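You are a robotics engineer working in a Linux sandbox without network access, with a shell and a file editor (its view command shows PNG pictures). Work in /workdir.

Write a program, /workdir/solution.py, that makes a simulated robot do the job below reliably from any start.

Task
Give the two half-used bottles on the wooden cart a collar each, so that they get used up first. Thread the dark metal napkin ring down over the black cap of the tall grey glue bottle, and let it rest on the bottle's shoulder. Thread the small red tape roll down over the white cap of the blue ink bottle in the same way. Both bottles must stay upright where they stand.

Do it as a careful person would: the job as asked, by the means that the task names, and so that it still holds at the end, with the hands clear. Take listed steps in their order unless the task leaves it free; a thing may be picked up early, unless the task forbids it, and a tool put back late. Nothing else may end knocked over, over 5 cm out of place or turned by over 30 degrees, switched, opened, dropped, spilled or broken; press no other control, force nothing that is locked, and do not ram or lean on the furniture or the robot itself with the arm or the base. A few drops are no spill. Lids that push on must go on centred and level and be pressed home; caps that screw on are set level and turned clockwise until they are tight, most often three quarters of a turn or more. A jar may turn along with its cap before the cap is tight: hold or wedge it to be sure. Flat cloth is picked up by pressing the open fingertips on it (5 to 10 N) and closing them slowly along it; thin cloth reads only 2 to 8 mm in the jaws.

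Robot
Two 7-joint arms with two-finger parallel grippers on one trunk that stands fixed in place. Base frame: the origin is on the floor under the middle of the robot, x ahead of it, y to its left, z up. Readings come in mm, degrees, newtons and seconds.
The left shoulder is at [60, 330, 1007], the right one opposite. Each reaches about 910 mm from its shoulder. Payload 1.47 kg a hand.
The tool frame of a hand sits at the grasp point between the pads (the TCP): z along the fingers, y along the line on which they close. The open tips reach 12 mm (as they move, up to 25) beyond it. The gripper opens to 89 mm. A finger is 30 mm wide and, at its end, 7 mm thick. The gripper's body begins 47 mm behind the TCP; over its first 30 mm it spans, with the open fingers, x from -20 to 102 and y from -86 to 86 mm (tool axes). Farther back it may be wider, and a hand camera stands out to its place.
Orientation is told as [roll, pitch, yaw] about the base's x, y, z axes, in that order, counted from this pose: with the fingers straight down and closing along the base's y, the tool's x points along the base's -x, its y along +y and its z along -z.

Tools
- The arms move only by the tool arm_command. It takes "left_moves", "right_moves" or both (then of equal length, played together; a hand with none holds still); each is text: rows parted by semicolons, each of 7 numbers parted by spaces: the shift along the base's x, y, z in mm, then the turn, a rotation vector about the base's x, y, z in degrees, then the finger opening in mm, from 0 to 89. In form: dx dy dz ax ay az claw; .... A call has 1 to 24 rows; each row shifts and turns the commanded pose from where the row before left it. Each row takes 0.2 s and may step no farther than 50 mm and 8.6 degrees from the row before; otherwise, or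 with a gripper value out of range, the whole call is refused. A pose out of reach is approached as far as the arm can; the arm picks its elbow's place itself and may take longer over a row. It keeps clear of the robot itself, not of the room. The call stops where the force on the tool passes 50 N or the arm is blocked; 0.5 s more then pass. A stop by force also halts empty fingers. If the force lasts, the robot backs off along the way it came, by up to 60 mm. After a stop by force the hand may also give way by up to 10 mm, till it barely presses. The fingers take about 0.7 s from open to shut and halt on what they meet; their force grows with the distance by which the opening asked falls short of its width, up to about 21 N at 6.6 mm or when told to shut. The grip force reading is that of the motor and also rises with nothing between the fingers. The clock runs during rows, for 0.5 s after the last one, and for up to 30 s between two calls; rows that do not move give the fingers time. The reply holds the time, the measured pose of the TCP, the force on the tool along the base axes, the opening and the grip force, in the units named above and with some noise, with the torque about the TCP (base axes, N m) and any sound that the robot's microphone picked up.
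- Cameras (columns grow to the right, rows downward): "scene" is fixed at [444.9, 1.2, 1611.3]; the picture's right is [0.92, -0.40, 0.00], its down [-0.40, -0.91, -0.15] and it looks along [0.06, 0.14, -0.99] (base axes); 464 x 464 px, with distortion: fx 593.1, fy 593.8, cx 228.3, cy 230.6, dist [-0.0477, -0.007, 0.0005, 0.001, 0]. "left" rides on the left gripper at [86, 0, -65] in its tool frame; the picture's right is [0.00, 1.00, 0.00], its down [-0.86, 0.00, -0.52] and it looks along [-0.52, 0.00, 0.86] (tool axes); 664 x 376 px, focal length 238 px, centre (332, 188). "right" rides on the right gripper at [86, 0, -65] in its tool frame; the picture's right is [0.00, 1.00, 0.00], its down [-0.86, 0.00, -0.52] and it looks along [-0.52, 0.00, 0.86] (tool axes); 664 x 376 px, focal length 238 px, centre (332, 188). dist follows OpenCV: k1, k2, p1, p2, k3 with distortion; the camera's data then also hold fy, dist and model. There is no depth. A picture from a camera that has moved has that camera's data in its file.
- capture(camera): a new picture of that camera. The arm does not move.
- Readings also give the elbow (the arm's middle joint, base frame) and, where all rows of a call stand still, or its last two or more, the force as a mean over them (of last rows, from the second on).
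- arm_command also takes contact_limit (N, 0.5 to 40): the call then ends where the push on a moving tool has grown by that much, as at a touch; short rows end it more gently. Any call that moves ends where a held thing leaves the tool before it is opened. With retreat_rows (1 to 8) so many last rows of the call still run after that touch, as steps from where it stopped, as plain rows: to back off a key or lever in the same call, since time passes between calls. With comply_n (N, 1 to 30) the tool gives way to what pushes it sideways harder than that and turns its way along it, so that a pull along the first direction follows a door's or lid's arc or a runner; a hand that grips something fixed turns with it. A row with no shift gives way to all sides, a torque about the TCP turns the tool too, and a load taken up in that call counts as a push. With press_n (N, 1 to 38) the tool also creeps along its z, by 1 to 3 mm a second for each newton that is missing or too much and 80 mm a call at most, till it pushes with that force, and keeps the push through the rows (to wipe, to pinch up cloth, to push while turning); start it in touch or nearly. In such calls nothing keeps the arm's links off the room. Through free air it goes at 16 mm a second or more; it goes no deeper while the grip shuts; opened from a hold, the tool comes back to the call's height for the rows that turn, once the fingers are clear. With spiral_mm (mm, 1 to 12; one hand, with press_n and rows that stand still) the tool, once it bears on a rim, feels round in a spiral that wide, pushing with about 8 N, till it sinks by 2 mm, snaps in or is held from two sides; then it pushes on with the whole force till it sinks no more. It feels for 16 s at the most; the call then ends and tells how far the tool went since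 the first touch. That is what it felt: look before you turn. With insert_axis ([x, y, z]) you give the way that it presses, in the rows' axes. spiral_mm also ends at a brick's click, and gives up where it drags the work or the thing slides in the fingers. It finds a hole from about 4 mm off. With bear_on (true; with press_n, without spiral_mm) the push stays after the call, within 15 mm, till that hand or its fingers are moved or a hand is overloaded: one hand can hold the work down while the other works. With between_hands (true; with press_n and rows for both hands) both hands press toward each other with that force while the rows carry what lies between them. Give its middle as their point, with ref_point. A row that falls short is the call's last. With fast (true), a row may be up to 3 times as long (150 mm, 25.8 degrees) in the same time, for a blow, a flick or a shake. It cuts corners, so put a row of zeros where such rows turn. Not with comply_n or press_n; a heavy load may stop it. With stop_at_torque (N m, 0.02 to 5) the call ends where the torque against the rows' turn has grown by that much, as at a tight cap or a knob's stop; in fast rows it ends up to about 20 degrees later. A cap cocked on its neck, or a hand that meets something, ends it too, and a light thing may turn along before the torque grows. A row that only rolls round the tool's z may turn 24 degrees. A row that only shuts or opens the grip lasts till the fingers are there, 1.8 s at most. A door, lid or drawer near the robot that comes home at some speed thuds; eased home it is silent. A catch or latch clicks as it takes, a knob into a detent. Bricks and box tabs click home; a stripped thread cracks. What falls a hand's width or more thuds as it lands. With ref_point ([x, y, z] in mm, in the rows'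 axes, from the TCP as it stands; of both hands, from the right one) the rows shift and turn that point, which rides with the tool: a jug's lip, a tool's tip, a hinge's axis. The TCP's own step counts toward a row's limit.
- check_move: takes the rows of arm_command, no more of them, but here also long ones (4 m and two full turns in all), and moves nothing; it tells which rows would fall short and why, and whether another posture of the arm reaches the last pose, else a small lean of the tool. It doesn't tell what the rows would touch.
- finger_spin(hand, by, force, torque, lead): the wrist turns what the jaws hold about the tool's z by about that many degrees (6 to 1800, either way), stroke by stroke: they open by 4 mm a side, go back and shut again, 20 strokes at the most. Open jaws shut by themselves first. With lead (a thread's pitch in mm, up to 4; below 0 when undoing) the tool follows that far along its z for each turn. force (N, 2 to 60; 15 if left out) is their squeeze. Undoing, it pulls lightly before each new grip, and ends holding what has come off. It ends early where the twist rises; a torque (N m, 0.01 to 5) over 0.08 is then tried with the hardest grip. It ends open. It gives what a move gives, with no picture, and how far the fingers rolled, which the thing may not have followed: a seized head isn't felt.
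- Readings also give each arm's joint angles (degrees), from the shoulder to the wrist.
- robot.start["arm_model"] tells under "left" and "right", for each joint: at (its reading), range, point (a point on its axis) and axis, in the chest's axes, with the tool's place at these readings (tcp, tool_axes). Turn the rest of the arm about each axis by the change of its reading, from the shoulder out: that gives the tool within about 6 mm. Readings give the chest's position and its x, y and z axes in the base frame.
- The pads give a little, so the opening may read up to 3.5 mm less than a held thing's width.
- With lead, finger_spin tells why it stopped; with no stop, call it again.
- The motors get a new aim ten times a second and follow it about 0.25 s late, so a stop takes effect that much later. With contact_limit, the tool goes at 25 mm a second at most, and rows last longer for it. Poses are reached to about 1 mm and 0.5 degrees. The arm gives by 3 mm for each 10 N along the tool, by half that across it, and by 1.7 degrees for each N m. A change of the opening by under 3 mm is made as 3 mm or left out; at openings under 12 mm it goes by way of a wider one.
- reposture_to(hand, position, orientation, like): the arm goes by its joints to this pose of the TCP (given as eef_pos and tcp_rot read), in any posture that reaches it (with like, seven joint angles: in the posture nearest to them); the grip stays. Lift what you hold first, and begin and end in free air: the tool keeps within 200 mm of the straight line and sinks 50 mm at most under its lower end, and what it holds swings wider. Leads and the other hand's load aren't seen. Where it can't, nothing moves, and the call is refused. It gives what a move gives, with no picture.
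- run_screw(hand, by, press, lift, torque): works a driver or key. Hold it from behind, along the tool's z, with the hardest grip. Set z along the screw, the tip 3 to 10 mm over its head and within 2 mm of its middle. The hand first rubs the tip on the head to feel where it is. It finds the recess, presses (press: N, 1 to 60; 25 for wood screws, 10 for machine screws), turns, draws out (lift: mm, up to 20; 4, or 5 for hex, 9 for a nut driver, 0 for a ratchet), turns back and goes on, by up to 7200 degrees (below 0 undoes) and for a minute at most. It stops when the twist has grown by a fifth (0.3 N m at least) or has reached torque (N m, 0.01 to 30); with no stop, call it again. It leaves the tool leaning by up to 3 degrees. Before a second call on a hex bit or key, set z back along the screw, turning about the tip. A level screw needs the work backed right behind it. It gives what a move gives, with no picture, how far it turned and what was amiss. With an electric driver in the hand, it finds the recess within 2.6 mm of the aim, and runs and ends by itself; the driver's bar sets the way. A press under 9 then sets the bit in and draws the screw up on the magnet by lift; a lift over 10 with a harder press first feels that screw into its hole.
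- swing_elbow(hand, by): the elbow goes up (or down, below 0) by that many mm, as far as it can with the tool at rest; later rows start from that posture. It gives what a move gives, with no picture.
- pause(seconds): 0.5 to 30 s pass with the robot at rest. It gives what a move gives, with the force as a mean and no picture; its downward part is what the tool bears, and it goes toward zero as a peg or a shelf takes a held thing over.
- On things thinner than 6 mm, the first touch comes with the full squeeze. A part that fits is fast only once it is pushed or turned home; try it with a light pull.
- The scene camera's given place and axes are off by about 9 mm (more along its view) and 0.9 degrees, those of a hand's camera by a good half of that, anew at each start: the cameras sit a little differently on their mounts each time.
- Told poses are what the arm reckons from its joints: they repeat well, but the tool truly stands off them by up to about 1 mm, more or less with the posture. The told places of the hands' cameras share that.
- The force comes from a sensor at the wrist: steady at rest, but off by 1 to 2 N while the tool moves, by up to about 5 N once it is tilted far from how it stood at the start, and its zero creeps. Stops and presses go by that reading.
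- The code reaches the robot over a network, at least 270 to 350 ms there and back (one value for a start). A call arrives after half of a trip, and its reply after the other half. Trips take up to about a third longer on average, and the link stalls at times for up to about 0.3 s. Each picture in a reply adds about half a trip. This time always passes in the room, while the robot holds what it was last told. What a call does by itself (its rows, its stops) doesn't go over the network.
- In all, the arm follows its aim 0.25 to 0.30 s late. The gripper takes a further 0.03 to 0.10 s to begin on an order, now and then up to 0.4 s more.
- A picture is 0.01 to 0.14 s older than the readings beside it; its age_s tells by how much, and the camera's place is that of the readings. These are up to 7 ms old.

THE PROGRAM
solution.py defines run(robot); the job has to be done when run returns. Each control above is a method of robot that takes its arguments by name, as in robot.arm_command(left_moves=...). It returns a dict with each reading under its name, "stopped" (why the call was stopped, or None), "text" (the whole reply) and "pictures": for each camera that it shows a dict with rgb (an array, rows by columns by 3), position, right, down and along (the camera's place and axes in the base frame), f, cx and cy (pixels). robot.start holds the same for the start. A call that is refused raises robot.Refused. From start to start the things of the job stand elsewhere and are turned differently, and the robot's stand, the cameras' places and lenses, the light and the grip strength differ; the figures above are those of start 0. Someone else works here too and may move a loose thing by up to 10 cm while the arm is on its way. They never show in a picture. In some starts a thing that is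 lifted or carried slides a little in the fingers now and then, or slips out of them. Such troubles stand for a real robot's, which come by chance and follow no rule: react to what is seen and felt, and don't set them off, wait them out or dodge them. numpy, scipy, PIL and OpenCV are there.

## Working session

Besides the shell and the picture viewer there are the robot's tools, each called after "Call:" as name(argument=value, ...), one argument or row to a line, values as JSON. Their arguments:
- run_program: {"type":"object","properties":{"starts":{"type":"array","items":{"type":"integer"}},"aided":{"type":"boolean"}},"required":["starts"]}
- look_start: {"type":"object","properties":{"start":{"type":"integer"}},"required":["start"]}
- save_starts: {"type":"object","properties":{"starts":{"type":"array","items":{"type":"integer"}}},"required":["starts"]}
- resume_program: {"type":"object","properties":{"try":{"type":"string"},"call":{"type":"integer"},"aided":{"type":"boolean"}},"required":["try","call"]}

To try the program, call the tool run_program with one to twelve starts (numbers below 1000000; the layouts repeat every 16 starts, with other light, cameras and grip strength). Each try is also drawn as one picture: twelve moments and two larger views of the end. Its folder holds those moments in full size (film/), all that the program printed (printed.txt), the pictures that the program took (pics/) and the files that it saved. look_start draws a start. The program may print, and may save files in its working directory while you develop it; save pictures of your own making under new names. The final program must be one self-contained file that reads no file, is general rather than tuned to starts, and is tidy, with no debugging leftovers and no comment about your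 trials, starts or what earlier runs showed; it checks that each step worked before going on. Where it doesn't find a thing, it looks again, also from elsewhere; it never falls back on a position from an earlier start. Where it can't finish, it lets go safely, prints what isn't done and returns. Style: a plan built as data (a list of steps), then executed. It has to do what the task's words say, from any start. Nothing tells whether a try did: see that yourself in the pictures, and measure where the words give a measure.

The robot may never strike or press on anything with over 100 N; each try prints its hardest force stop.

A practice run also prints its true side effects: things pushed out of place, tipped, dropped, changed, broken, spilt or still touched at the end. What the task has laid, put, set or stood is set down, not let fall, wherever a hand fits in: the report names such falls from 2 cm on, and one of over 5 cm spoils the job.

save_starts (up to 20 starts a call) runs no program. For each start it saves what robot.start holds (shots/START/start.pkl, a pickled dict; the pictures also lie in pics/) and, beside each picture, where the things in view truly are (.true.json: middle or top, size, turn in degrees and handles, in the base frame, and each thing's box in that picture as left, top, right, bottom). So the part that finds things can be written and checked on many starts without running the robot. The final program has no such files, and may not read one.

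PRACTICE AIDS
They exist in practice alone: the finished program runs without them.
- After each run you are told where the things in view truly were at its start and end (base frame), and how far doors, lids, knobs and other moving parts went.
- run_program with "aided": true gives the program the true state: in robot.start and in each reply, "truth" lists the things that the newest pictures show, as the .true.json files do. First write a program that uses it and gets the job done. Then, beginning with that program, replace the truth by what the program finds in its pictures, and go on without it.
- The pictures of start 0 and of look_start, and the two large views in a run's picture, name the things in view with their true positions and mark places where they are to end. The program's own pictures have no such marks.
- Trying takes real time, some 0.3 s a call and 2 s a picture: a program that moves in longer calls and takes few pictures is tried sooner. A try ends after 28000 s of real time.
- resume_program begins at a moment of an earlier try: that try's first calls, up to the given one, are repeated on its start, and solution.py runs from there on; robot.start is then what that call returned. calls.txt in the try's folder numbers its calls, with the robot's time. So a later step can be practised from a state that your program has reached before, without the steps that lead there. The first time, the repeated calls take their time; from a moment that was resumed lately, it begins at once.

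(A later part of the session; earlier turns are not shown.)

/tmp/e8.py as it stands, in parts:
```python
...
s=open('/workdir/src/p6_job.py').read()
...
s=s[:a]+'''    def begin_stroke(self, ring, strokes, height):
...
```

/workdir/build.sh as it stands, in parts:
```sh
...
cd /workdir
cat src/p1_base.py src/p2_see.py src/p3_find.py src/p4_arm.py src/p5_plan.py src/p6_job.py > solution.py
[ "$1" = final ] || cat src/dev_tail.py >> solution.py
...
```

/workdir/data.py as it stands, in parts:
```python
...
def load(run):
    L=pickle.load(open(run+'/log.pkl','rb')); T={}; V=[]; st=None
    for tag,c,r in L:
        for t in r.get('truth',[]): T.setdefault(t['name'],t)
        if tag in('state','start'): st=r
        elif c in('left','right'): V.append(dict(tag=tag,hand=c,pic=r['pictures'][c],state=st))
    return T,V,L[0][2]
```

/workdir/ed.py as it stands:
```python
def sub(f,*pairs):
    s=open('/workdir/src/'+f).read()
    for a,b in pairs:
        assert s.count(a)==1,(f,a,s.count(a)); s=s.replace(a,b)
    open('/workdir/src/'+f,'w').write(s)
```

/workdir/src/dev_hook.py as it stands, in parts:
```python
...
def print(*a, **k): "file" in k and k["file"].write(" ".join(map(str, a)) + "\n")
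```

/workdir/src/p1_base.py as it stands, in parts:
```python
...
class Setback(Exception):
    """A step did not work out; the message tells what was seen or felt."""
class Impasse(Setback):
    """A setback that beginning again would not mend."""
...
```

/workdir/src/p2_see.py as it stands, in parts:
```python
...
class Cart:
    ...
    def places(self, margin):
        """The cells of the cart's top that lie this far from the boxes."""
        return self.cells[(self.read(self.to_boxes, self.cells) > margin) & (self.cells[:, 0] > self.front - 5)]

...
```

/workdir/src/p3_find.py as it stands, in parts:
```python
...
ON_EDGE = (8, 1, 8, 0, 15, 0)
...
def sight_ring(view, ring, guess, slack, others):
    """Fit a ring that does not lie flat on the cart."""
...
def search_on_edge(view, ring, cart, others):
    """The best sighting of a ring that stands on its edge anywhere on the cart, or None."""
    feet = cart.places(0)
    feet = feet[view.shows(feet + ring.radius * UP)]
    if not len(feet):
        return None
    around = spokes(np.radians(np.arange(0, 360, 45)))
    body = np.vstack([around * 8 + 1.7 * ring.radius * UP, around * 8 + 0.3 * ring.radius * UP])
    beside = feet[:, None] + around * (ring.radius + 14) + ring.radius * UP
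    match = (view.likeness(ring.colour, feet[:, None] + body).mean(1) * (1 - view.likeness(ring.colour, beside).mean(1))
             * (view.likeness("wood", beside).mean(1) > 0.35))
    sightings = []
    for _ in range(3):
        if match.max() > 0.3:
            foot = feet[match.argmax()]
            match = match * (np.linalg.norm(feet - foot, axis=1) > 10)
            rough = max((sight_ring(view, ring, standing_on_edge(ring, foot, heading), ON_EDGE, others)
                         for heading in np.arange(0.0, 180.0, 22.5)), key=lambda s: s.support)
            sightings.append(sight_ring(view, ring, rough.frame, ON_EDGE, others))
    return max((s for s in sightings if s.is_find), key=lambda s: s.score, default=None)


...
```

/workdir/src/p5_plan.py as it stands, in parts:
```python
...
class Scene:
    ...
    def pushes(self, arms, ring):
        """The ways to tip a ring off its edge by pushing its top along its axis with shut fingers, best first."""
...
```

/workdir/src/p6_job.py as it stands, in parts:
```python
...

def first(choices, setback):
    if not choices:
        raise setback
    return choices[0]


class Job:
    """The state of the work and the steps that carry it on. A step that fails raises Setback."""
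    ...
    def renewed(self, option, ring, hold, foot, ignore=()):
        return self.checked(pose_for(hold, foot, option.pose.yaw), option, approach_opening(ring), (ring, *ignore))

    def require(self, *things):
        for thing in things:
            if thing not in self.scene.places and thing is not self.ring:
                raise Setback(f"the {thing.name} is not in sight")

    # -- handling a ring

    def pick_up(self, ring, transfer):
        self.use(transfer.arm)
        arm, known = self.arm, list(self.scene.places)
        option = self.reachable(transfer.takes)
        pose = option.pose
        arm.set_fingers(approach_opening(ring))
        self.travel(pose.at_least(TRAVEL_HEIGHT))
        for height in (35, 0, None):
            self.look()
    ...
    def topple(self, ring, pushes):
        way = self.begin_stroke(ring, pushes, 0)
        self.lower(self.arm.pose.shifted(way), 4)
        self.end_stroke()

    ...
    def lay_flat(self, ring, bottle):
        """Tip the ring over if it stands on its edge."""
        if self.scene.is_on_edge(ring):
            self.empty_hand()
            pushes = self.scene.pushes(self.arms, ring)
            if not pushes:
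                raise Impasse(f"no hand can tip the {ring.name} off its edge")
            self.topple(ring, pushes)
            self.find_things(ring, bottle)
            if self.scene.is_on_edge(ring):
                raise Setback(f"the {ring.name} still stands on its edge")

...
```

View /workdir/m.png

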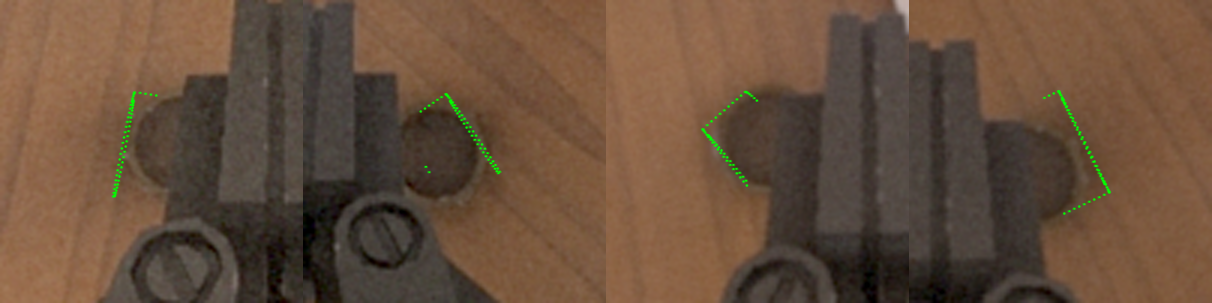

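```bash
cd /workdir && cat ed.py res.py && python - <<'E'
from ed import sub
sub('src/p3_find.py',("""            sightings.append(sight_ring(view, ring, rough.frame, ON_EDGE, others))
    return max((s for s in sightings if s.is_find), key""","""            sightings.append(sight_ring(view, ring, rough.frame, ON_EDGE, others))
    return max((s for s in sightings if s.is_find and s.share > 0.75), key"""))
E
grep -n "Impasse" src/*.py
```

```text
def sub(f,*pairs):
    s=open('/workdir/src/'+f).read()
    for a,b in pairs:
        assert s.count(a)==1,(f,a,s.count(a)); s=s.replace(a,b)
    open('/workdir/src/'+f,'w').write(s)
import sys,glob,re,subprocess
# one line per run: setbacks, catches, hardest forces
for run in sorted(sum([glob.glob('runs/'+p) for p in sys.argv[1:]],[])):
    L=open(run+'/trace.txt').read().split('\n'); o=[]
    for i,l in enumerate(L):
        if l.startswith('SAY'): o.append(re.sub(r'stopped in row \d+ \(\w+ hand\): |; the commanded.*','',l[4:].replace('Setback ',''))[:70])
        elif l.startswith('  creep'): o.append('z%.1f'%float(l.strip('] ').split()[-1])+('' if 'True' in l else 'NOTOUCH'))
        elif l.startswith('  option'):
            w=l.split()
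            if float(w[7])<8 or float(w[9])>.85: o.append('[%s y%s l%s r%s s%s]'%(w[1][0],w[3],w[5],w[7],w[9]))
        elif l.startswith(('set_down','Traceback')): o.append(l.strip())
        elif l.startswith(' #') and 'fall short' in l: o.append('short')
    n=sum(l.startswith('reset_p') for l in L)
    print(run[-4:],'; '.join(o),'resets',n-2,L[-2])
src/p1_base.py:24:class Impasse(Setback):
src/p6_job.py:281:            raise Impasse("the cart has not been made out")
src/p6_job.py:287:            raise (Setback if self.ring else Impasse)(f"the {thing.name} is not seen from any side")
src/p6_job.py:299:                raise Impasse(f"no hand can tip the {ring.name} off its edge")
src/p6_job.py:343:            self.pick_up(ring, first(transfers, Impasse(f"no hand can take the {ring.name} to the {bottle.name}")))
src/p6_job.py:446:            if isinstance(trouble, Impasse):Traceback (most recent call last):
  File "<stdin>", line 2, in <module>
  File "/workdir/ed.py", line 2, in sub
    s=open('/workdir/src/'+f).read()
      ~~~~^^^^^^^^^^^^^^^^^^^
FileNotFoundError: [Errno 2] No such file or directory: '/workdir/src/src/p3_find.py'
```

```bash
cd /workdir && python - <<'E'
from ed import sub
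sub('p3_find.py',("""            sightings.append(sight_ring(view, ring, rough.frame, ON_EDGE, others))
    return max((s for s in sightings if s.is_find), key""","""            sightings.append(sight_ring(view, ring, rough.frame, ON_EDGE, others))
    return max((s for s in sightings if s.is_find and s.share > 0.75), key"""))
sub('p6_job.py',("""def first(choices, setback):
    if not choices:
        raise setback
    return choices[0]


""",""),
("""    # -- handling a ring

""","""    def require_way(self, ways, ring, verb):
        \"\"\"If there is no way to handle the ring where it seems to be, have it looked for anew.\"\"\"
        if not ways:
            del self.scene.places[ring]
            raise Setback(f"no hand can {verb} the {ring.name} where it was seen")
        return ways

    # -- handling a ring

"""),
("""            pushes = self.scene.pushes(self.arms, ring)
            if not pushes:
                raise Impasse(f"no hand can tip the {ring.name} off its edge")
            self.topple(ring, pushes)
""","""            self.topple(ring, self.require_way(self.scene.pushes(self.arms, ring), ring, "tip"))
"""),
("""            self.pick_up(ring, first(transfers, Impasse(f"no hand can take the {ring.name} to the {bottle.name}")))
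""","""            self.pick_up(ring, self.require_way(transfers, ring, "take")[0])
"""))
E
./build.sh; cat src/dev_edge.py src/dev_drop.py
```

```text
1533 solution.py

# ---- on-edge experiment
_rng = np.random.default_rng(int(_tm.time()))
def _stand(j, ring, bottle):
    if ring is TAPE_ROLL or j.ring: return
    j.find_things(ring, bottle); sc = j.scene; src = sc.places[ring].at; best = []
    hold = planned_hold(ring, 30, 0)
    cells = sc.cart.cells[(np.abs(sc.cart.cells[:, 1]) < 130)]; cells = cells[sc.space_at(ring, cells) > 32]
    for arm in j.arms:
        takes = best_first(sc.options(arm, ring, hold, src))
        if not takes: continue
        for spot in cells[_rng.choice(len(cells), 30)]:
            for yaw in range(30, 150, 15):
                p = Pose(np.zeros(3), arm.side * yaw, -50); c = (p.frame @ hold).out(ring.height / 2 * UP)
                p = p.shifted(spot + (ring.radius + 4.5) * UP - c)
                pts = p.frame.out(hand_points(approach_opening(ring)))
                if max(arm.strain(p), arm.strain(p.at_least(900))) < .5 and sc.room(p, approach_opening(ring), (ring,)) > 10 and pts[:, 2].min() > 731.5: best.append((arm, takes, p))
    if not best: _p("no edge pose"); return
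    arm, takes, p = best[_rng.integers(len(best))]
    j.pick_up(ring, Transfer(arm, hold, takes, 10))
    j.travel(Pose(p.at * [1, 1, 0] + 900 * UP, p.yaw, 0)); arm.move(p.at_least(900), step=20); arm.move(p, step=12)
    arm.set_fingers(approach_opening(ring)); arm.move(p.at_least(900), step=12); arm.move(Pose(arm.pose.at, p.yaw, 0))
    sc.fallen.add(ring); j.ring = None
    _p("EDGE", [(t["name"][:4], t["centre"], t["yaw"], t["tilt"]) for t in arm.robot.capture(camera="scene").get("truth", []) if t["name"][-4:] == ring.name[-4:]])
    arm.set_fingers(2 * ring.radius - 8)
    for pose in j.lookouts(): j.travel(pose); j.look()
PLAN[2:6] = [Stage("edge", (_stand,), PLAN[2].things, 2), PLAN[2]]
def print(*a, **k): _p("SAY", *[str(x).split(": ", 1)[-1] for x in a]) if "file" not in k else k["file"].write(" ".join(map(str, a)) + "\n")

# ---- drop experiment
_rng = np.random.default_rng(int(_tm.time())); _N = {}; _travel = Job.travel
def _drop_travel(j, goal):
    arm = j.arm
    if j.ring and _N.get(j.ring, 0) < 5 and np.linalg.norm((goal.at - arm.pose.at)[:2]) > 20:
        _N[j.ring] = _N.get(j.ring, 0) + 1
        way = j.scene.route(arm, goal); way = [p for a, b in zip([arm.pose] + way, way) for p in a.way_to(b, 22, 7)]
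        k = _rng.integers(1, len(way) + 1); arm.follow(way[:max(k - 3, 1)]); part = way[max(k - 3, 0):k + 1]
        rows = arm.rows(part)[arm.hand + "_moves"].split(";"); rows[-2:] = [r.rsplit(" ", 1)[0] + " 60" for r in rows[-2:]]
        arm.read(arm.robot.arm_command(**{arm.hand + "_moves": ";".join(rows)})); arm.pose = part[-1]; arm.commanded = arm.tool
        r = arm.robot.pause(seconds=2); _p("DROP", j.ring.name, "at", part[-1].at[:2].round(), [(t["name"][:4], t["centre"], t["size"]) for t in arm.robot.capture(camera="scene").get("truth", []) if t["name"][-4:] == j.ring.name[-4:]])
        raise Setback("dropped")
    _travel(j, goal)
Job.travel = _drop_travel
PLAN[3:5] = [Stage(s.aim, s.steps, s.things, 16) for s in PLAN[3:5]]
def print(*a, **k): _p("SAY", *[str(x).split(": ")[-1] for x in a]) if "file" not in k else k["file"].write(" ".join(map(str, a)) + "\n")
```

Call:
resume_program(
  try="014_start1119",
  call=50,
)

```text
start 1119: the program ran to its end; ended at 264 s after 72 calls; force stops 0; side effects: none; picture: runs/022_start1119/film.png
truly, at the start (base frame, mm): napkin ring middle [617.0, -159.0, 739.0], turned 145.0 degrees; glue bottle middle [629.0, -88.0, 792.0], turned 0.0 degrees; paper tape roll middle [643.0, -13.0, 737.0], turned 89.0 degrees; ink bottle middle [527.0, 25.0, 777.0], turned 3.0 degrees; flat gift bag middle [574.0, -372.0, 754.0], turned -84.0 degrees; flat gift bag middle [570.0, -372.0, 747.0], turned -95.0 degrees; flat gift bag middle [571.0, -367.0, 740.0], turned -92.0 degrees; small keepsake box lid middle [820.0, 100.0, 945.0], turned -90.0 degrees; flat gift bag middle [572.0, -371.0, 733.0], turned -84.0 degrees; gift card middle [785.0, -240.0, 930.0], turned -100.0 degrees; card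 box lid middle [785.0, -195.0, 911.0], turned -90.0 degrees; small keepsake box middle [820.0, 100.0, 907.0], turned -90.0 degrees; keepsake box lid middle [815.0, 100.0, 836.0], turned -90.0 degrees
truly, at the end (base frame, mm): napkin ring middle [628.0, -89.0, 836.0], turned 143.0 degrees; glue bottle middle [629.0, -88.0, 792.0], turned 0.0 degrees; paper tape roll middle [527.0, 25.0, 812.0], turned 89.0 degrees; ink bottle middle [527.0, 25.0, 777.0], turned 3.0 degrees; flat gift bag middle [574.0, -372.0, 754.0], turned -84.0 degrees; flat gift bag middle [570.0, -372.0, 747.0], turned -95.0 degrees; flat gift bag middle [571.0, -367.0, 740.0], turned -92.0 degrees; flat gift bag middle [572.0, -371.0, 733.0], turned -84.0 degrees; gift card middle [785.0, -240.0, 930.0], turned -100.0 degrees; card box lid middle [785.0, -195.0, 911.0], turned -90.0 degrees; envelope middle [602.0, -283.0, 661.0], turned -178.0 degrees
truly, parts that move: cart pull out tray slides from 0 (shut) to 260 (open) mm: 0 at the start, 0 to 0 on the way, 0 at the end
```

```bash
cd /workdir && cut -c1-200 runs/022_start1119/trace.txt; cat runs/022_start1119/printed.txt; ls runs/022_start1119
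```

```text
reset_posture
 #1 l 114.0 [379.7, 330.2, 1049.8] [0.2, -0.1, 25.3] gap 88.9 F [-0.6, 0.1, 0.2] M [-0.01, -0.11, 0.01]  
reset_posture
 #2 r 115.1 [380.0, -330.3, 1049.3] [-0.1, 0.0, -25.0] gap 56.7 F [0.0, -0.1, 0.0] M [0.0, 0.01, 0.0]  
 #3 r 117.2 [379.9, -330.5, 1050.4] [-0.1, 0.0, -25.0] gap 88.9 F [-0.1, 0.1, -0.1] M [-0.02, -0.01, 0.0]  
 #4 r 120.2 [560.2, -79.6, 1006.0] [0.0, -0.1, -0.1] gap 88.9 F [0.0, 0.2, 0.3] M [-0.04, 0.01, 0.0]  
 #6 r 122.8 [579.9, 90.5, 1005.3] [0.2, -10.0, 15.1] gap 88.9 F [-0.3, -0.2, 0.3] M [0.01, -0.02, -0.01]  
 #8 r 127.0 [590.0, 54.5, 1005.9] [0.1, -0.2, -74.9] gap 88.9 F [0.1, 0.0, 0.1] M [-0.01, 0.01, 0.0]  
  look 3 glue[629.21 -88.34 730.82] ink ?- tape?- napk[ 693.32 -131.66  729.79]
  look 3 glue[628.63 -87.45 731.12] ink ?- tape?- napk?[ 693.32 -131.66  729.79]
  look 3 glue[628.61 -87.79 731.06] ink ?- tape?- napk[ 692.96 -132.3   729.52]
 #10 r 132.5 [380.2, -330.8, 1050.6] [0.0, 0.2, -25.0] gap 88.9 F [0.2, 0.0, 0.0] M [-0.02, 0.02, -0.01]  
 #11 l 134.2 [379.9, 329.7, 1049.9] [0.2, -0.2, 25.2] gap 88.9 F [-0.3, 0.0, 0.0] M [0.0, -0.06, 0.0]  
 #12 l 136.8 [559.7, 139.2, 1004.9] [-0.3, 0.0, -0.1] gap 88.9 F [0.1, 0.2, -0.6] M [-0.01, 0.0, 0.01]  
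 #14 l 139.4 [579.9, -30.8, 1005.4] [0.0, -10.1, -15.0] gap 88.9 F [-0.4, 0.3, -0.1] M [-0.03, -0.06, 0.0]  
 #16 l 143.6 [590.9, 5.2, 1005.2] [0.1, 0.1, 74.8] gap 88.9 F [-0.3, 0.0, 0.1] M [0.01, -0.05, 0.01]  
  look 6 glue[627.08 -86.1  731.05] ink ?- tape?- napk[ 692.96 -132.3   729.52]
  look 6 glue[628.09 -87.47 730.7 ] ink ?- tape?- napk?[ 692.96 -132.3   729.52]
  look 6 glue[628.42 -87.86 730.22] ink ?- tape[510.1   64.26 729.89] napk[ 691.97 -130.89  730.4 ]
look_around 
  look 7 glue[628.54 -87.73 730.25] ink ?- tape[510.15  64.3  729.89] napk[ 692.07 -130.79  730.51]
 #20 l 149.4 [570.3, 60.4, 940.0] [-0.2, 0.2, 9.7] gap 88.9 F [-0.5, 0.0, 0.0] M [0.0, -0.08, 0.0]  
  look 8 glue[628.05 -86.43 730.14] ink ?- tape?- napk?[ 692.07 -130.79  730.51]
 #23 l 152.6 [597.0, -90.1, 939.8] [0.0, 0.1, 0.0] gap 88.9 F [-0.6, 0.2, 0.0] M [-0.03, -0.1, 0.01]  
  look 9 glue[628.08 -88.42 730.  ] ink ?- tape?- napk[ 691.8  -131.26  730.09]
 #26 l 157.3 [570.5, 0.1, 940.6] [0.0, 0.2, 79.8] gap 88.9 F [0.0, -0.2, 0.0] M [0.05, -0.01, 0.02]  
  look 10 glue[628.28 -87.56 730.52] ink ?- tape?- napk[ 691.94 -130.58  730.37]
 #29 l 161.3 [570.5, 169.8, 939.9] [-0.3, 0.1, 20.0] gap 88.9 F [-0.4, -0.2, 0.0] M [0.04, -0.05, 0.02]  
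  look 11 glue[628.28 -87.56 730.52] ink [526.81  25.04 730.  ] tape[526.72  25.72 805.19] napk[ 691.18 -130.25  729.79]
drag napkin ring 
 #31 l 168.1 [379.9, 330.4, 1049.9] [0.1, -0.2, 24.8] gap 88.9 F [-0.1, 0.1, -0.4] M [-0.01, -0.02, 0.01]  
  option right yaw -90 lean -48 room 7 strain 0.0 cant 20
 #33 r 170.9 [380.5, -329.6, 1050.9] [-0.1, 0.2, -25.0] gap 0.0 F [0.1, 0.0, -0.1] M [-0.01, 0.02, 0.0]  
 #34 r 174.8 [688.6, -137.4, 900.2] [19.8, 48.1, -90.1] gap 0.0 F [-0.4, 0.6, 0.2] M [-0.09, 0.02, -0.13]  
  look 12 glue[629.57 -88.5  730.73] ink [527.27  24.98 730.69] tape[527.86  24.75 805.16] napk[ 693.28 -130.99  730.  ]
 #36 r 180.3 [689.9, -138.0, 803.2] [19.8, 48.1, -90.1] gap 0.0 F [-0.1, 0.7, 0.4] M [-0.12, 0.05, -0.1]  
  look 13 glue[629.81 -88.66 730.94] ink ?[527.27  24.98 730.69] tape?[527.86  24.75 805.16] napk?[ 693.28 -130.99  730.  ]
 #38 r 183.5 [690.2, -137.2, 769.3] [19.9, 48.1, -90.0] gap 0.0 F [-0.4, 0.6, 0.4] M [-0.1, 0.03, -0.13]  
 #39 r 186.4 [690.8, -137.4, 762.9] [19.8, 48.1, -90.1] gap 0.0 F [-0.2, 0.5, 1.0] M [-0.11, 0.03, -0.13] stopped in row 11 (right hand): the force on the tool changed by as much as was asked; the com
  creep touched True foot [ 690.8 -137.4  762.9]
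 #40 r 192.1 [657.4, -148.2, 764.4] [20.6, 47.8, -89.5] gap 0.0 F [0.8, 1.3, 3.5] M [-0.08, 0.02, -0.13]  
 #41 r 197.8 [641.8, -153.0, 768.9] [20.3, 47.7, -89.7] gap 0.0 F [-0.5, 0.4, 0.2] M [-0.08, 0.01, -0.13]  
 #42 r 201.2 [633.1, -156.8, 763.1] [20.4, 47.7, -89.7] gap 0.0 F [-0.4, 0.2, 0.9] M [-0.08, 0.02, -0.12]  
 #43 r 203.1 [633.0, -156.7, 778.1] [19.9, 48.1, -90.0] gap 0.0 F [-0.3, 0.6, 0.1] M [-0.07, 0.02, -0.12]  
 #44 r 205.6 [633.6, -156.2, 899.7] [19.9, 48.0, -90.1] gap 0.0 F [-0.3, 0.6, 0.3] M [-0.11, 0.03, -0.12]  
look_around 
  look 14 glue[629.12 -88.23 730.67] ink [526.99  24.99 730.86] tape[527.51  24.48 805.57] napk[ 634.66 -150.18  730.08]
pick_up napkin ring 
  option right yaw -260 lean 15 room 17 strain 0.2 cant 0
 #47 r 209.6 [633.7, -156.2, 899.5] [19.9, 48.0, -90.1] gap 50.0 F [-0.3, 0.7, 0.2] M [-0.11, 0.03, -0.11]  
 #48 r 215.3 [595.0, -153.9, 900.2] [4.4, -2.0, 135.3] gap 50.0 F [0.0, -0.4, -0.3] M [0.04, 0.0, 0.01]  
 #49 r 217.8 [634.5, -152.7, 898.6] [0.2, -15.0, 99.9] gap 50.0 F [0.1, -0.2, 0.0] M [0.01, 0.02, 0.0]  
  look 15 glue[629.05 -89.43 730.68] ink [526.99  24.99 730.86] tape?[527.51  24.48 805.57] napk[ 634.3  -150.41  730.44]
 #51 r 224.3 [634.7, -152.8, 793.1] [0.1, -15.0, 99.9] gap 50.0 F [0.1, 0.1, -0.1] M [-0.02, 0.01, 0.02]  
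  look 16 glue[629.05 -89.43 730.68] ink ?[526.99  24.99 730.86] tape?[527.51  24.48 805.57] napk[ 634.68 -150.47  730.84]
 #53 r 227.9 [634.5, -152.5, 758.6] [0.1, -15.0, 99.9] gap 50.0 F [0.0, 0.2, -0.2] M [-0.02, 0.0, 0.0]  
  look 17 glue?[629.05 -89.43 730.68] ink ?[526.99  24.99 730.86] tape?[527.51  24.48 805.57] napk[ 634.57 -150.6   730.79]
 #55 r 230.4 [634.5, -152.6, 758.6] [0.1, -15.0, 99.9] gap 35.3 F [0.1, 0.2, -0.2] M [-0.04, 0.01, 0.01]  
  look 18 glue?[629.05 -89.43 730.68] ink ?[526.99  24.99 730.86] tape?[527.51  24.48 805.57] hold [ 5.05  0.05 28.47] lean 17.1 sup 0.86 foot [ 633.98 -150.16  729.79]
 #57 r 232.5 [635.3, -152.1, 772.5] [0.1, -15.0, 99.9] gap 35.3 F [0.0, 0.2, -0.6] M [-0.02, 0.01, 0.0]  
  look 19 glue?[629.05 -89.43 730.68] ink ?[526.99  24.99 730.86] tape?[527.51  24.48 805.57] hold [ 4.75  0.08 28.7 ] lean 16.8 sup 0.87 foot [ 634.69 -149.32  743.55]
  option right yaw -260 lean 17 room 26 strain 0.3 cant 0
 #60 r 236.9 [629.7, -92.9, 907.8] [0.0, -17.0, 100.1] gap 35.3 F [-0.1, 0.3, -0.4] M [-0.05, -0.01, 0.0]  
  look 20 glue[629.02 -88.03 730.63] ink [526.99  24.99 730.86] tape[527.51  24.48 805.57] hold [ 4.83  0.05 27.81] lean 15.1 sup 0.92 foot [629.04 -89.46 879.79]
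 #62 r 239.2 [629.5, -90.9, 891.3] [-0.1, -15.1, 100.1] gap 35.3 F [0.2, 0.2, -0.3] M [-0.04, 0.04, 0.01]  
  look 21 glue[629.03 -88.76 730.48] ink [526.99  24.99 730.86] tape[527.51  24.48 805.57] hold [ 5.02  0.03 27.65] lean 15.2 sup 0.87 foot [629.11 -88.58 863.29]
 #64 r 244.3 [629.1, -91.2, 855.9] [-0.1, -15.2, 100.1] gap 35.3 F [0.3, 0.0, 0.1] M [-0.01, 0.04, 0.02] stopped in row 19 (right hand): the force on the tool changed by as much as was asked; the comm
  creep touched True foot [628.7  -88.83 827.9 ]
release
 #65 r 246.2 [629.0, -91.2, 855.9] [-0.1, -15.2, 100.1] gap 49.7 F [0.2, 0.1, -0.1] M [-0.02, 0.03, 0.02]  
 #66 r 249.0 [629.2, -90.9, 900.6] [-0.1, -15.2, 100.1] gap 49.7 F [0.1, -0.1, -0.4] M [0.02, 0.03, 0.0]  
look_around 
  look 22 glue[628.75 -88.06 730.46] ink [526.99  24.99 730.86] tape?[527.51  24.48 805.57] napk[628.55 -88.7  828.04]
 #69 r 255.7 [549.4, -71.4, 925.5] [0.1, -5.9, -107.5] gap 49.3 F [0.1, -0.7, -0.7] M [0.08, 0.03, 0.02]  
 #70 r 260.0 [596.4, -59.7, 940.0] [-0.2, 0.2, -10.1] gap 49.7 F [0.5, 0.0, -0.2] M [-0.01, 0.07, 0.0]  
  look 23 glue[628.51 -88.32 730.79] ink [527.86  25.17 729.75] tape[527.33  24.46 805.86] napk[628.84 -89.28 827.79]
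 #72 r 263.6 [379.8, -329.3, 1050.5] [0.1, 0.0, -25.1] gap 49.7 F [0.4, -0.3, -0.4] M [0.04, 0.06, 0.0]  
cpu 12
calls.txt
film
film.png
pics
printed.txt
solution.py
trace.txt
views.pkl
```

View /workdir/runs/022_start1119/film.png

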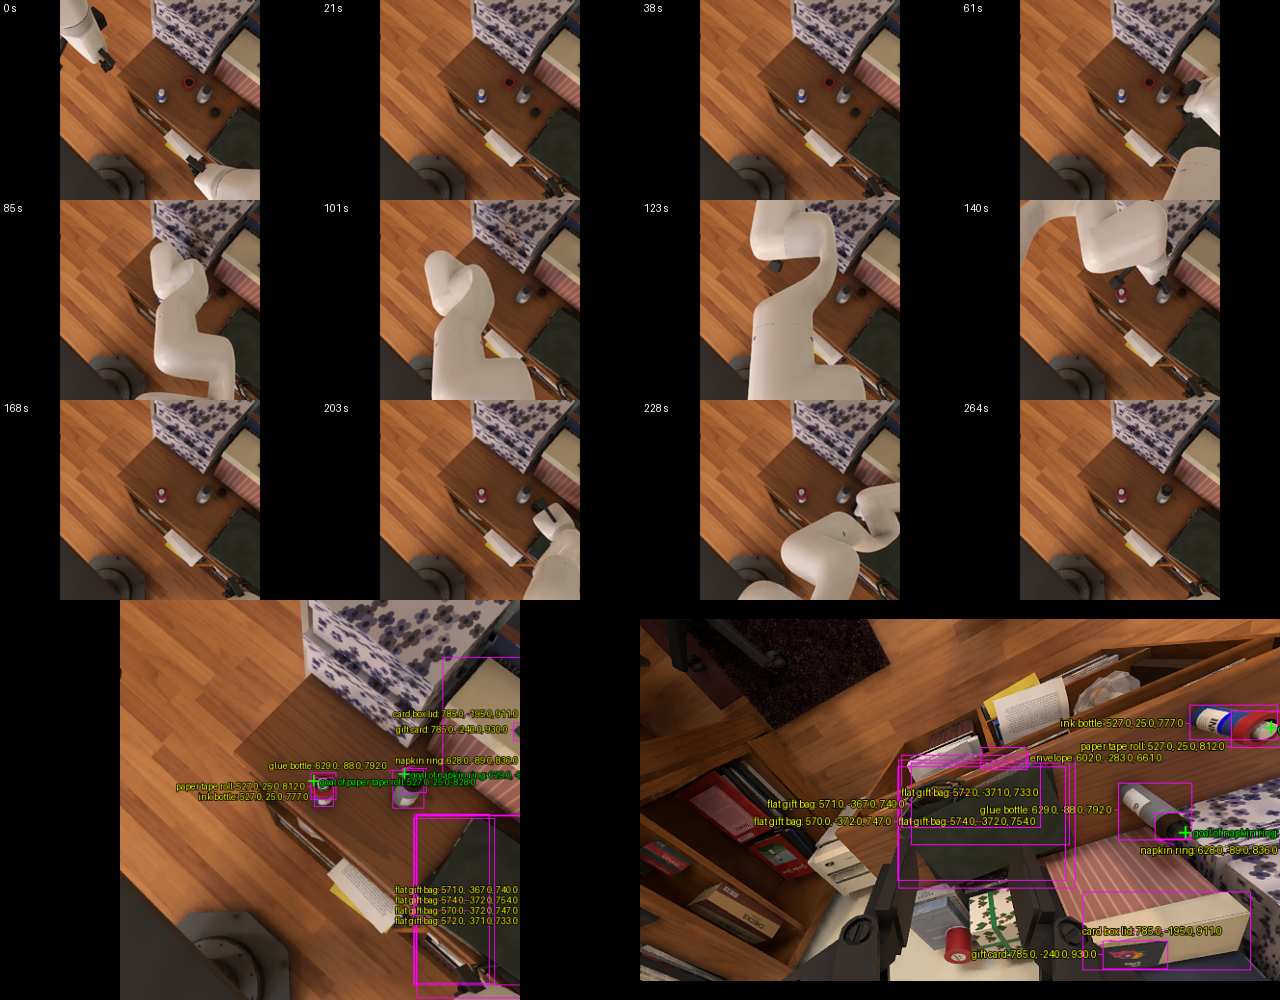

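```bash
cd /workdir && grep -l goal -r start0 shots 2>/dev/null | head -3; python - <<'E'
import json,glob
for f in sorted(glob.glob('shots/*/pics/*scene*.true.json')+glob.glob('start0/pics/*.true.json'))[:2]:
    d=json.load(open(f)); print(f, [ (t.get('name'),t.get('centre'),t.get('size')) for t in (d if isinstance(d,list) else d.get('things',[])) if any(k in t.get('name','') for k in ('goal','ring','tape','bottle'))])
E
```

```text
shots/0/pics/000_scene.true.json [('napkin ring', [533.0, 117.0, 739.0], [36.0, 34.0, 18.0]), ('glue bottle', [611.0, 37.0, 792.0], [42.0, 40.0, 125.0]), ('paper tape roll', [598.0, 129.0, 737.0], [44.0, 44.0, 15.0]), ('ink bottle', [674.0, 132.0, 777.0], [34.0, 32.0, 95.0])]
shots/1/pics/000_scene.true.json [('napkin ring', [734.0, -104.0, 739.0], [36.0, 34.0, 18.0]), ('glue bottle', [669.0, 71.0, 792.0], [42.0, 40.0, 125.0]), ('paper tape roll', [703.0, 147.0, 737.0], [44.0, 44.0, 15.0]), ('ink bottle', [651.0, -88.0, 777.0], [34.0, 32.0, 95.0])]
```

Call:
run_program(
  starts=[1152,1153,1154,1155,1156,1157,1158,1159,1160,1161,1162,1163],
)

```text
start 1152: the program ran to its end; ended at 118 s after 63 calls; force stops 0; side effects: none; picture: runs/023_start1152/film.png
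truly, at the start (base frame, mm): napkin ring middle [533.0, 117.0, 739.0], turned -58.0 degrees; glue bottle middle [611.0, 37.0, 792.0], turned -18.0 degrees; paper tape roll middle [598.0, 129.0, 737.0], turned -105.0 degrees; ink bottle middle [674.0, 132.0, 777.0], turned -91.0 degrees; card box lid middle [785.0, -145.0, 911.0], turned -90.0 degrees; gift card middle [785.0, -190.0, 930.0], turned -100.0 degrees; flat gift bag middle [574.0, -322.0, 754.0], turned -84.0 degrees; card box middle [785.0, -145.0, 828.0], turned -90.0 degrees; flat gift bag middle [570.0, -322.0, 747.0], turned -95.0 degrees; flat gift bag middle [571.0, -317.0, 740.0], turned -92.0 degrees; flat gift bag middle [572.0, -321.0, 733.0], turned -84.0 degrees; small keepsake box lid middle [820.0, 150.0, 945.0], turned -90.0 degrees; small keepsake box middle [820.0, 150.0, 907.0], turned -90.0 degrees; envelope middle [602.0, -233.0, 661.0], turned -178.0 degrees; magazine middle [601.0, -227.0, 653.0], turned -177.0 degrees
truly, at the end (base frame, mm): napkin ring middle [611.0, 37.0, 836.0], turned -58.0 degrees; glue bottle middle [611.0, 37.0, 792.0], turned -18.0 degrees; paper tape roll middle [675.0, 132.0, 812.0], turned -95.0 degrees; ink bottle middle [674.0, 132.0, 777.0], turned -91.0 degrees; flat gift bag middle [574.0, -322.0, 754.0], turned -84.0 degrees; flat gift bag middle [570.0, -322.0, 747.0], turned -95.0 degrees; flat gift bag middle [571.0, -317.0, 740.0], turned -92.0 degrees; flat gift bag middle [572.0, -321.0, 733.0], turned -84.0 degrees; gift card middle [785.0, -190.0, 930.0], turned -100.0 degrees
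truly, parts that move: cart pull out tray slides from 0 (shut) to 260 (open) mm: 0 at the start, 0 to 0 on the way, 0 at the end

start 1153: the program ran to its end; ended at 126 s after 65 calls; force stops 0; side effects: none; picture: runs/023_start1153/film.png
truly, at the start (base frame, mm): napkin ring middle [734.0, -104.0, 739.0], turned 120.0 degrees; glue bottle middle [669.0, 71.0, 792.0], turned -85.0 degrees; paper tape roll middle [703.0, 147.0, 737.0], turned -160.0 degrees; ink bottle middle [651.0, -88.0, 777.0], turned -175.0 degrees
truly, at the end (base frame, mm): napkin ring middle [669.0, 71.0, 836.0], turned 160.0 degrees; glue bottle middle [669.0, 71.0, 792.0], turned -85.0 degrees; paper tape roll middle [651.0, -89.0, 812.0], turned -160.0 degrees; ink bottle middle [651.0, -88.0, 777.0], turned -175.0 degrees; flat gift bag middle [674.0, -372.0, 754.0], turned -84.0 degrees; flat gift bag middle [670.0, -372.0, 747.0], turned -95.0 degrees; flat gift bag middle [671.0, -367.0, 740.0], turned -92.0 degrees; flat gift bag middle [672.0, -371.0, 733.0], turned -84.0 degrees

start 1154: the program ran to its end; ended at 117 s after 61 calls; force stops 0; side effects: none; picture: runs/023_start1154/film.png
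truly, at the start (base frame, mm): napkin ring middle [704.0, 111.0, 739.0], turned 111.0 degrees; glue bottle middle [670.0, -58.0, 792.0], turned -71.0 degrees; paper tape roll middle [556.0, 98.0, 737.0], turned -9.0 degrees; ink bottle middle [568.0, 12.0, 777.0], turned -27.0 degrees; flat gift bag middle [624.0, -322.0, 754.0], turned -84.0 degrees; flat gift bag middle [620.0, -322.0, 747.0], turned -95.0 degrees; flat gift bag middle [621.0, -317.0, 740.0], turned -92.0 degrees; flat gift bag middle [622.0, -321.0, 733.0], turned -84.0 degrees; gift card middle [835.0, -190.0, 930.0], turned -100.0 degrees; card box lid middle [835.0, -145.0, 911.0], turned -90.0 degrees
truly, at the end (base frame, mm): napkin ring middle [669.0, -58.0, 836.0], turned 109.0 degrees; glue bottle middle [670.0, -58.0, 792.0], turned -71.0 degrees; paper tape roll middle [568.0, 13.0, 812.0], turned -11.0 degrees; ink bottle middle [568.0, 12.0, 777.0], turned -27.0 degrees; flat gift bag middle [624.0, -322.0, 754.0], turned -84.0 degrees; flat gift bag middle [620.0, -322.0, 747.0], turned -95.0 degrees; flat gift bag middle [621.0, -317.0, 740.0], turned -92.0 degrees; flat gift bag middle [622.0, -321.0, 733.0], turned -84.0 degrees
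truly, parts that move: cart pull out tray slides from 0 (shut) to 260 (open) mm: 0 at the start, 0 to 0 on the way, 0 at the end

start 1155: the program ran to its end; ended at 117 s after 64 calls; force stops 0; side effects: none; picture: runs/023_start1155/film.png
truly, at the start (base frame, mm): napkin ring middle [664.0, -109.0, 739.0], turned 9.0 degrees; glue bottle middle [723.0, 48.0, 792.0], turned -49.0 degrees; paper tape roll middle [717.0, 186.0, 737.0], turned -168.0 degrees; ink bottle middle [723.0, -163.0, 777.0], turned -98.0 degrees
truly, at the end (base frame, mm): napkin ring middle [722.0, 47.0, 836.0], turned 19.0 degrees; glue bottle middle [723.0, 48.0, 792.0], turned -49.0 degrees; paper tape roll middle [723.0, -163.0, 812.0], turned 173.0 degrees; ink bottle middle [723.0, -163.0, 777.0], turned -98.0 degrees; flat gift bag middle [674.0, -372.0, 754.0], turned -84.0 degrees; flat gift bag middle [670.0, -372.0, 747.0], turned -95.0 degrees; flat gift bag middle [671.0, -367.0, 740.0], turned -92.0 degrees; flat gift bag middle [672.0, -371.0, 733.0], turned -84.0 degrees
truly, parts that move: cart pull out tray slides from 0 (shut) to 260 (open) mm: 0 at the start, 0 to 0 on the way, 0 at the end

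start 1156: the program ran to its end; ended at 153 s after 80 calls; force stops 0; side effects: none; picture: runs/023_start1156/film.png
truly, at the start (base frame, mm): napkin ring middle [594.0, 86.0, 739.0], turned 28.0 degrees; glue bottle middle [532.0, 161.0, 792.0], turned 107.0 degrees; paper tape roll middle [516.0, -30.0, 737.0], turned -4.0 degrees; ink bottle middle [670.0, -130.0, 777.0], turned -130.0 degrees; small keepsake box lid middle [820.0, 100.0, 945.0], turned -90.0 degrees
truly, at the end (base frame, mm): napkin ring middle [531.0, 160.0, 836.0], turned 16.0 degrees; glue bottle middle [532.0, 161.0, 792.0], turned 107.0 degrees; paper tape roll middle [670.0, -130.0, 812.0], turned -3.0 degrees; ink bottle middle [670.0, -130.0, 777.0], turned -130.0 degrees; flat gift bag middle [574.0, -372.0, 754.0], turned -84.0 degrees; flat gift bag middle [570.0, -372.0, 747.0], turned -95.0 degrees; flat gift bag middle [571.0, -367.0, 740.0], turned -92.0 degrees; flat gift bag middle [572.0, -371.0, 733.0], turned -84.0 degrees; gift card middle [785.0, -240.0, 930.0], turned -100.0 degrees; card box lid middle [785.0, -195.0, 911.0], turned -90.0 degrees
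truly, parts that move: cart pull out tray slides from 0 (shut) to 260 (open) mm: 0 at the start, 0 to 0 on the way, 0 at the end
thread the napkin ring onto the glue bottle: Setback: things no longer stand as they did

start 1157: the program ran to its end; ended at 149 s after 72 calls; force stops 0; side effects: none; picture: runs/023_start1157/film.png
truly, at the start (base frame, mm): napkin ring middle [746.0, -139.0, 739.0], turned -118.0 degrees; glue bottle middle [701.0, 70.0, 792.0], turned 75.0 degrees; paper tape roll middle [708.0, -38.0, 737.0], turned -3.0 degrees; ink bottle middle [561.0, 124.0, 777.0], turned 54.0 degrees; flat gift bag middle [624.0, -422.0, 754.0], turned -84.0 degrees; flat gift bag middle [620.0, -422.0, 747.0], turned -95.0 degrees; flat gift bag middle [621.0, -417.0, 740.0], turned -92.0 degrees; flat gift bag middle [622.0, -421.0, 733.0], turned -84.0 degrees; card box lid middle [835.0, -245.0, 911.0], turned -90.0 degrees; gift card middle [835.0, -290.0, 930.0], turned -100.0 degrees; envelope middle [652.0, -333.0, 661.0], turned -178.0 degrees; magazine middle [656.0, -331.0, 658.0], turned 178.0 degrees; magazine middle [651.0, -327.0, 653.0], turned -177.0 degrees
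truly, at the end (base frame, mm): napkin ring middle [702.0, 69.0, 836.0], turned -123.0 degrees; glue bottle middle [701.0, 70.0, 792.0], turned 75.0 degrees; paper tape roll middle [560.0, 123.0, 812.0], turned -4.0 degrees; ink bottle middle [561.0, 124.0, 777.0], turned 54.0 degrees; flat gift bag middle [624.0, -422.0, 754.0], turned -84.0 degrees; flat gift bag middle [620.0, -422.0, 747.0], turned -95.0 degrees; flat gift bag middle [621.0, -417.0, 740.0], turned -92.0 degrees; flat gift bag middle [622.0, -421.0, 733.0], turned -84.0 degrees
thread the napkin ring onto the glue bottle: Setback: things no longer stand as they did

start 1158: the program ran to its end; ended at 122 s after 63 calls; force stops 0; side effects: none; picture: runs/023_start1158/film.png
truly, at the start (base frame, mm): napkin ring middle [680.0, 42.0, 739.0], turned -146.0 degrees; glue bottle middle [607.0, -4.0, 792.0], turned 103.0 degrees; paper tape roll middle [621.0, 234.0, 737.0], turned -59.0 degrees; ink bottle middle [743.0, -35.0, 777.0], turned 29.0 degrees; flat gift bag middle [624.0, -322.0, 754.0], turned -84.0 degrees; card box lid middle [835.0, -145.0, 911.0], turned -90.0 degrees; gift card middle [835.0, -190.0, 930.0], turned -100.0 degrees; flat gift bag middle [620.0, -322.0, 747.0], turned -95.0 degrees; flat gift bag middle [621.0, -317.0, 740.0], turned -92.0 degrees; flat gift bag middle [622.0, -321.0, 733.0], turned -84.0 degrees
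truly, at the end (base frame, mm): napkin ring middle [607.0, -5.0, 836.0], turned -146.0 degrees; glue bottle middle [607.0, -4.0, 792.0], turned 103.0 degrees; paper tape roll middle [743.0, -35.0, 812.0], turned -49.0 degrees; ink bottle middle [743.0, -35.0, 777.0], turned 29.0 degrees; flat gift bag middle [624.0, -322.0, 754.0], turned -84.0 degrees; flat gift bag middle [620.0, -322.0, 747.0], turned -95.0 degrees; flat gift bag middle [621.0, -317.0, 740.0], turned -92.0 degrees; flat gift bag middle [622.0, -321.0, 733.0], turned -84.0 degrees

start 1159: the program ran to its end; ended at 137 s after 72 calls; force stops 0; side effects: none; picture: runs/023_start1159/film.png
truly, at the start (base frame, mm): napkin ring middle [555.0, -94.0, 739.0], turned -106.0 degrees; glue bottle middle [658.0, 84.0, 792.0], turned 106.0 degrees; paper tape roll middle [554.0, 120.0, 737.0], turned -84.0 degrees; ink bottle middle [730.0, -64.0, 777.0], turned -67.0 degrees; flat gift bag middle [624.0, -322.0, 754.0], turned -84.0 degrees; flat gift bag middle [620.0, -322.0, 747.0], turned -95.0 degrees; flat gift bag middle [621.0, -317.0, 740.0], turned -92.0 degrees; flat gift bag middle [622.0, -321.0, 733.0], turned -84.0 degrees; gift card middle [835.0, -190.0, 930.0], turned -100.0 degrees; card box lid middle [835.0, -145.0, 911.0], turned -90.0 degrees
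truly, at the end (base frame, mm): napkin ring middle [657.0, 83.0, 836.0], turned -121.0 degrees; glue bottle middle [658.0, 84.0, 792.0], turned 106.0 degrees; paper tape roll middle [731.0, -65.0, 812.0], turned -84.0 degrees; ink bottle middle [730.0, -64.0, 777.0], turned -67.0 degrees; flat gift bag middle [624.0, -322.0, 754.0], turned -84.0 degrees; flat gift bag middle [620.0, -322.0, 747.0], turned -95.0 degrees; flat gift bag middle [621.0, -317.0, 740.0], turned -92.0 degrees; flat gift bag middle [622.0, -321.0, 733.0], turned -84.0 degrees
truly, parts that move: cart pull out tray slides from 0 (shut) to 260 (open) mm: 0 at the start, 0 to 0 on the way, 0 at the end
thread the napkin ring onto the glue bottle: Setback: the napkin ring is not in sight

start 1160: the program ran to its end; ended at 136 s after 67 calls; force stops 0; side effects: none; picture: runs/023_start1160/film.png
truly, at the start (base frame, mm): napkin ring middle [654.0, -142.0, 739.0], turned -21.0 degrees; glue bottle middle [547.0, 41.0, 792.0], turned -178.0 degrees; paper tape roll middle [612.0, 42.0, 737.0], turned 143.0 degrees; ink bottle middle [694.0, 189.0, 777.0], turned 21.0 degrees; card box lid middle [835.0, -195.0, 911.0], turned -90.0 degrees; gift card middle [835.0, -240.0, 930.0], turned -100.0 degrees; flat gift bag middle [624.0, -372.0, 754.0], turned -84.0 degrees; flat gift bag middle [620.0, -371.0, 747.0], turned -95.0 degrees; flat gift bag middle [622.0, -367.0, 740.0], turned -92.0 degrees; flat gift bag middle [622.0, -371.0, 733.0], turned -84.0 degrees
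truly, at the end (base frame, mm): napkin ring middle [548.0, 42.0, 836.0], turned -20.0 degrees; glue bottle middle [547.0, 41.0, 792.0], turned -178.0 degrees; paper tape roll middle [693.0, 187.0, 812.0], turned -45.0 degrees; ink bottle middle [694.0, 189.0, 777.0], turned 21.0 degrees; flat gift bag middle [624.0, -372.0, 754.0], turned -84.0 degrees; flat gift bag middle [620.0, -371.0, 747.0], turned -95.0 degrees; flat gift bag middle [622.0, -367.0, 740.0], turned -92.0 degrees; flat gift bag middle [622.0, -371.0, 733.0], turned -84.0 degrees
truly, parts that move: cart pull out tray slides from 0 (shut) to 260 (open) mm: 0 at the start, 0 to 0 on the way, 0 at the end

start 1161: the program ran to its end; ended at 123 s after 65 calls; force stops 0; side effects: none; picture: runs/023_start1161/film.png
truly, at the start (base frame, mm): napkin ring middle [742.0, 38.0, 739.0], turned -15.0 degrees; glue bottle middle [755.0, 163.0, 792.0], turned 145.0 degrees; paper tape roll middle [610.0, 180.0, 737.0], turned 170.0 degrees; ink bottle middle [776.0, -177.0, 777.0], turned 179.0 degrees; flat gift bag middle [674.0, -372.0, 754.0], turned -84.0 degrees; flat gift bag middle [670.0, -372.0, 747.0], turned -95.0 degrees; flat gift bag middle [671.0, -367.0, 740.0], turned -92.0 degrees; flat gift bag middle [672.0, -371.0, 733.0], turned -84.0 degrees
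truly, at the end (base frame, mm): napkin ring middle [755.0, 163.0, 836.0], turned -5.0 degrees; glue bottle middle [755.0, 163.0, 792.0], turned 145.0 degrees; paper tape roll middle [777.0, -177.0, 812.0], turned 148.0 degrees; ink bottle middle [776.0, -177.0, 777.0], turned 179.0 degrees; flat gift bag middle [674.0, -372.0, 754.0], turned -84.0 degrees; flat gift bag middle [670.0, -372.0, 747.0], turned -95.0 degrees; flat gift bag middle [671.0, -367.0, 740.0], turned -92.0 degrees; flat gift bag middle [672.0, -371.0, 733.0], turned -84.0 degrees
truly, parts that move: cart pull out tray slides from 0 (shut) to 260 (open) mm: 0 at the start, 0 to 0 on the way, 0 at the end

start 1162: the program ran to its end; ended at 139 s after 69 calls; force stops 0; side effects: none; picture: runs/023_start1162/film.png
truly, at the start (base frame, mm): napkin ring middle [624.0, 14.0, 739.0], turned 9.0 degrees; glue bottle middle [520.0, 129.0, 792.0], turned 114.0 degrees; paper tape roll middle [590.0, 234.0, 737.0], turned 112.0 degrees; ink bottle middle [505.0, 15.0, 777.0], turned 130.0 degrees; flat gift bag middle [574.0, -322.0, 754.0], turned -84.0 degrees; card box lid middle [785.0, -145.0, 911.0], turned -90.0 degrees; gift card middle [785.0, -190.0, 930.0], turned -100.0 degrees; flat gift bag middle [570.0, -322.0, 747.0], turned -95.0 degrees; flat gift bag middle [571.0, -317.0, 740.0], turned -92.0 degrees; flat gift bag middle [572.0, -321.0, 733.0], turned -84.0 degrees; card box middle [785.0, -145.0, 828.0], turned -90.0 degrees; envelope middle [602.0, -233.0, 661.0], turned -178.0 degrees; magazine middle [601.0, -227.0, 653.0], turned -177.0 degrees; booklet middle [607.0, -232.0, 647.0], turned -178.0 degrees
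truly, at the end (base frame, mm): napkin ring middle [520.0, 129.0, 836.0], turned 9.0 degrees; glue bottle middle [520.0, 129.0, 792.0], turned 114.0 degrees; paper tape roll middle [504.0, 15.0, 812.0], turned 113.0 degrees; ink bottle middle [505.0, 15.0, 777.0], turned 130.0 degrees; flat gift bag middle [574.0, -322.0, 754.0], turned -84.0 degrees; flat gift bag middle [570.0, -322.0, 747.0], turned -95.0 degrees; flat gift bag middle [571.0, -317.0, 740.0], turned -92.0 degrees; flat gift bag middle [572.0, -321.0, 733.0], turned -84.0 degrees; gift card middle [785.0, -190.0, 930.0], turned -100.0 degrees
truly, parts that move: cart pull out tray slides from 0 (shut) to 260 (open) mm: 0 at the start, 0 to 0 on the way, 0 at the end
thread the napkin ring onto the glue bottle: Setback: things no longer stand as they did

start 1163: the program ran to its end; ended at 116 s after 60 calls; force stops 0; side effects: none; picture: runs/023_start1163/film.png
truly, at the start (base frame, mm): napkin ring middle [729.0, -58.0, 739.0], turned 87.0 degrees; glue bottle middle [650.0, 142.0, 792.0], turned 9.0 degrees; paper tape roll middle [561.0, 6.0, 737.0], turned -33.0 degrees; ink bottle middle [625.0, -4.0, 777.0], turned 169.0 degrees; flat gift bag middle [624.0, -372.0, 754.0], turned -84.0 degrees; card box lid middle [835.0, -195.0, 911.0], turned -90.0 degrees; flat gift bag middle [620.0, -372.0, 747.0], turned -95.0 degrees; flat gift bag middle [621.0, -367.0, 740.0], turned -92.0 degrees; gift card middle [835.0, -240.0, 930.0], turned -100.0 degrees; flat gift bag middle [622.0, -371.0, 733.0], turned -84.0 degrees; envelope middle [652.0, -283.0, 661.0], turned -178.0 degrees; magazine middle [656.0, -281.0, 658.0], turned 178.0 degrees; magazine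 middle [651.0, -277.0, 653.0], turned -177.0 degrees; card box middle [835.0, -195.0, 828.0], turned -90.0 degrees; booklet middle [663.0, 16.0, 653.0], turned -177.0 degrees
truly, at the end (base frame, mm): napkin ring middle [649.0, 141.0, 836.0], turned 88.0 degrees; glue bottle middle [650.0, 142.0, 792.0], turned 9.0 degrees; paper tape roll middle [625.0, -4.0, 812.0], turned -33.0 degrees; ink bottle middle [625.0, -4.0, 777.0], turned 169.0 degrees; flat gift bag middle [624.0, -372.0, 754.0], turned -84.0 degrees; flat gift bag middle [620.0, -372.0, 747.0], turned -95.0 degrees; flat gift bag middle [621.0, -367.0, 740.0], turned -92.0 degrees; flat gift bag middle [622.0, -371.0, 733.0], turned -84.0 degrees
truly, parts that move: cart pull out tray slides from 0 (shut) to 260 (open) mm: 0 at the start, 0 to 0 on the way, 0 at the end
```

```bash
cd /workdir && python res.py '023*'; grep -n "^PLAN" -A8 src/p6_job.py | head -12
```

```text
1152 z827.1; z803.8 resets 0 cpu 7
1153 [r y-40 l15 r7 s0.4]; z827.2; z804.0 resets 0 cpu 7
1154 z827.6; z803.3 resets 0 cpu 7
1155 z827.1; [l y-20 l30 r49 s0.9]; z804.1 resets 0 cpu 7
1156 things no longer stand as they did; z852.7; z827.5; z803.9 resets 0 cpu 11
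1157 [r y0 l30 r5 s0.1]; things no longer stand as they did; z826.8; z803.9 resets 0 cpu 13
1158 z828.0; [l y20 l30 r7 s0.7]; z804.6 resets 0 cpu 12
1159 the napkin ring is not in sight; z827.1; z804.0 resets 0 cpu 9
1160 z827.1; z803.7 resets 0 cpu 7
1161 z826.2; z804.6 resets 0 cpu 7
1162 things no longer stand as they did; z826.9; z803.7 resets 0 cpu 9
1163 z827.5; z804.2 resets 0 cpu 7
423:PLAN = [Stage("bring the arms to rest", (Job.get_ready,)),
424-        Stage("look over the cart from the right", (Job.survey,), ("right",)),
425-        Stage("look over the cart from the left", (Job.survey,), ("left",)),
426-        *COLLARS,
427-        *COLLARS,      # the second round only acts on a collar that is not on its bottle
428-        Stage("set down what is still held", (Job.empty_hand,)),
429-        Stage("take the hands clear", (Job.rest,))]
430-
431-
```

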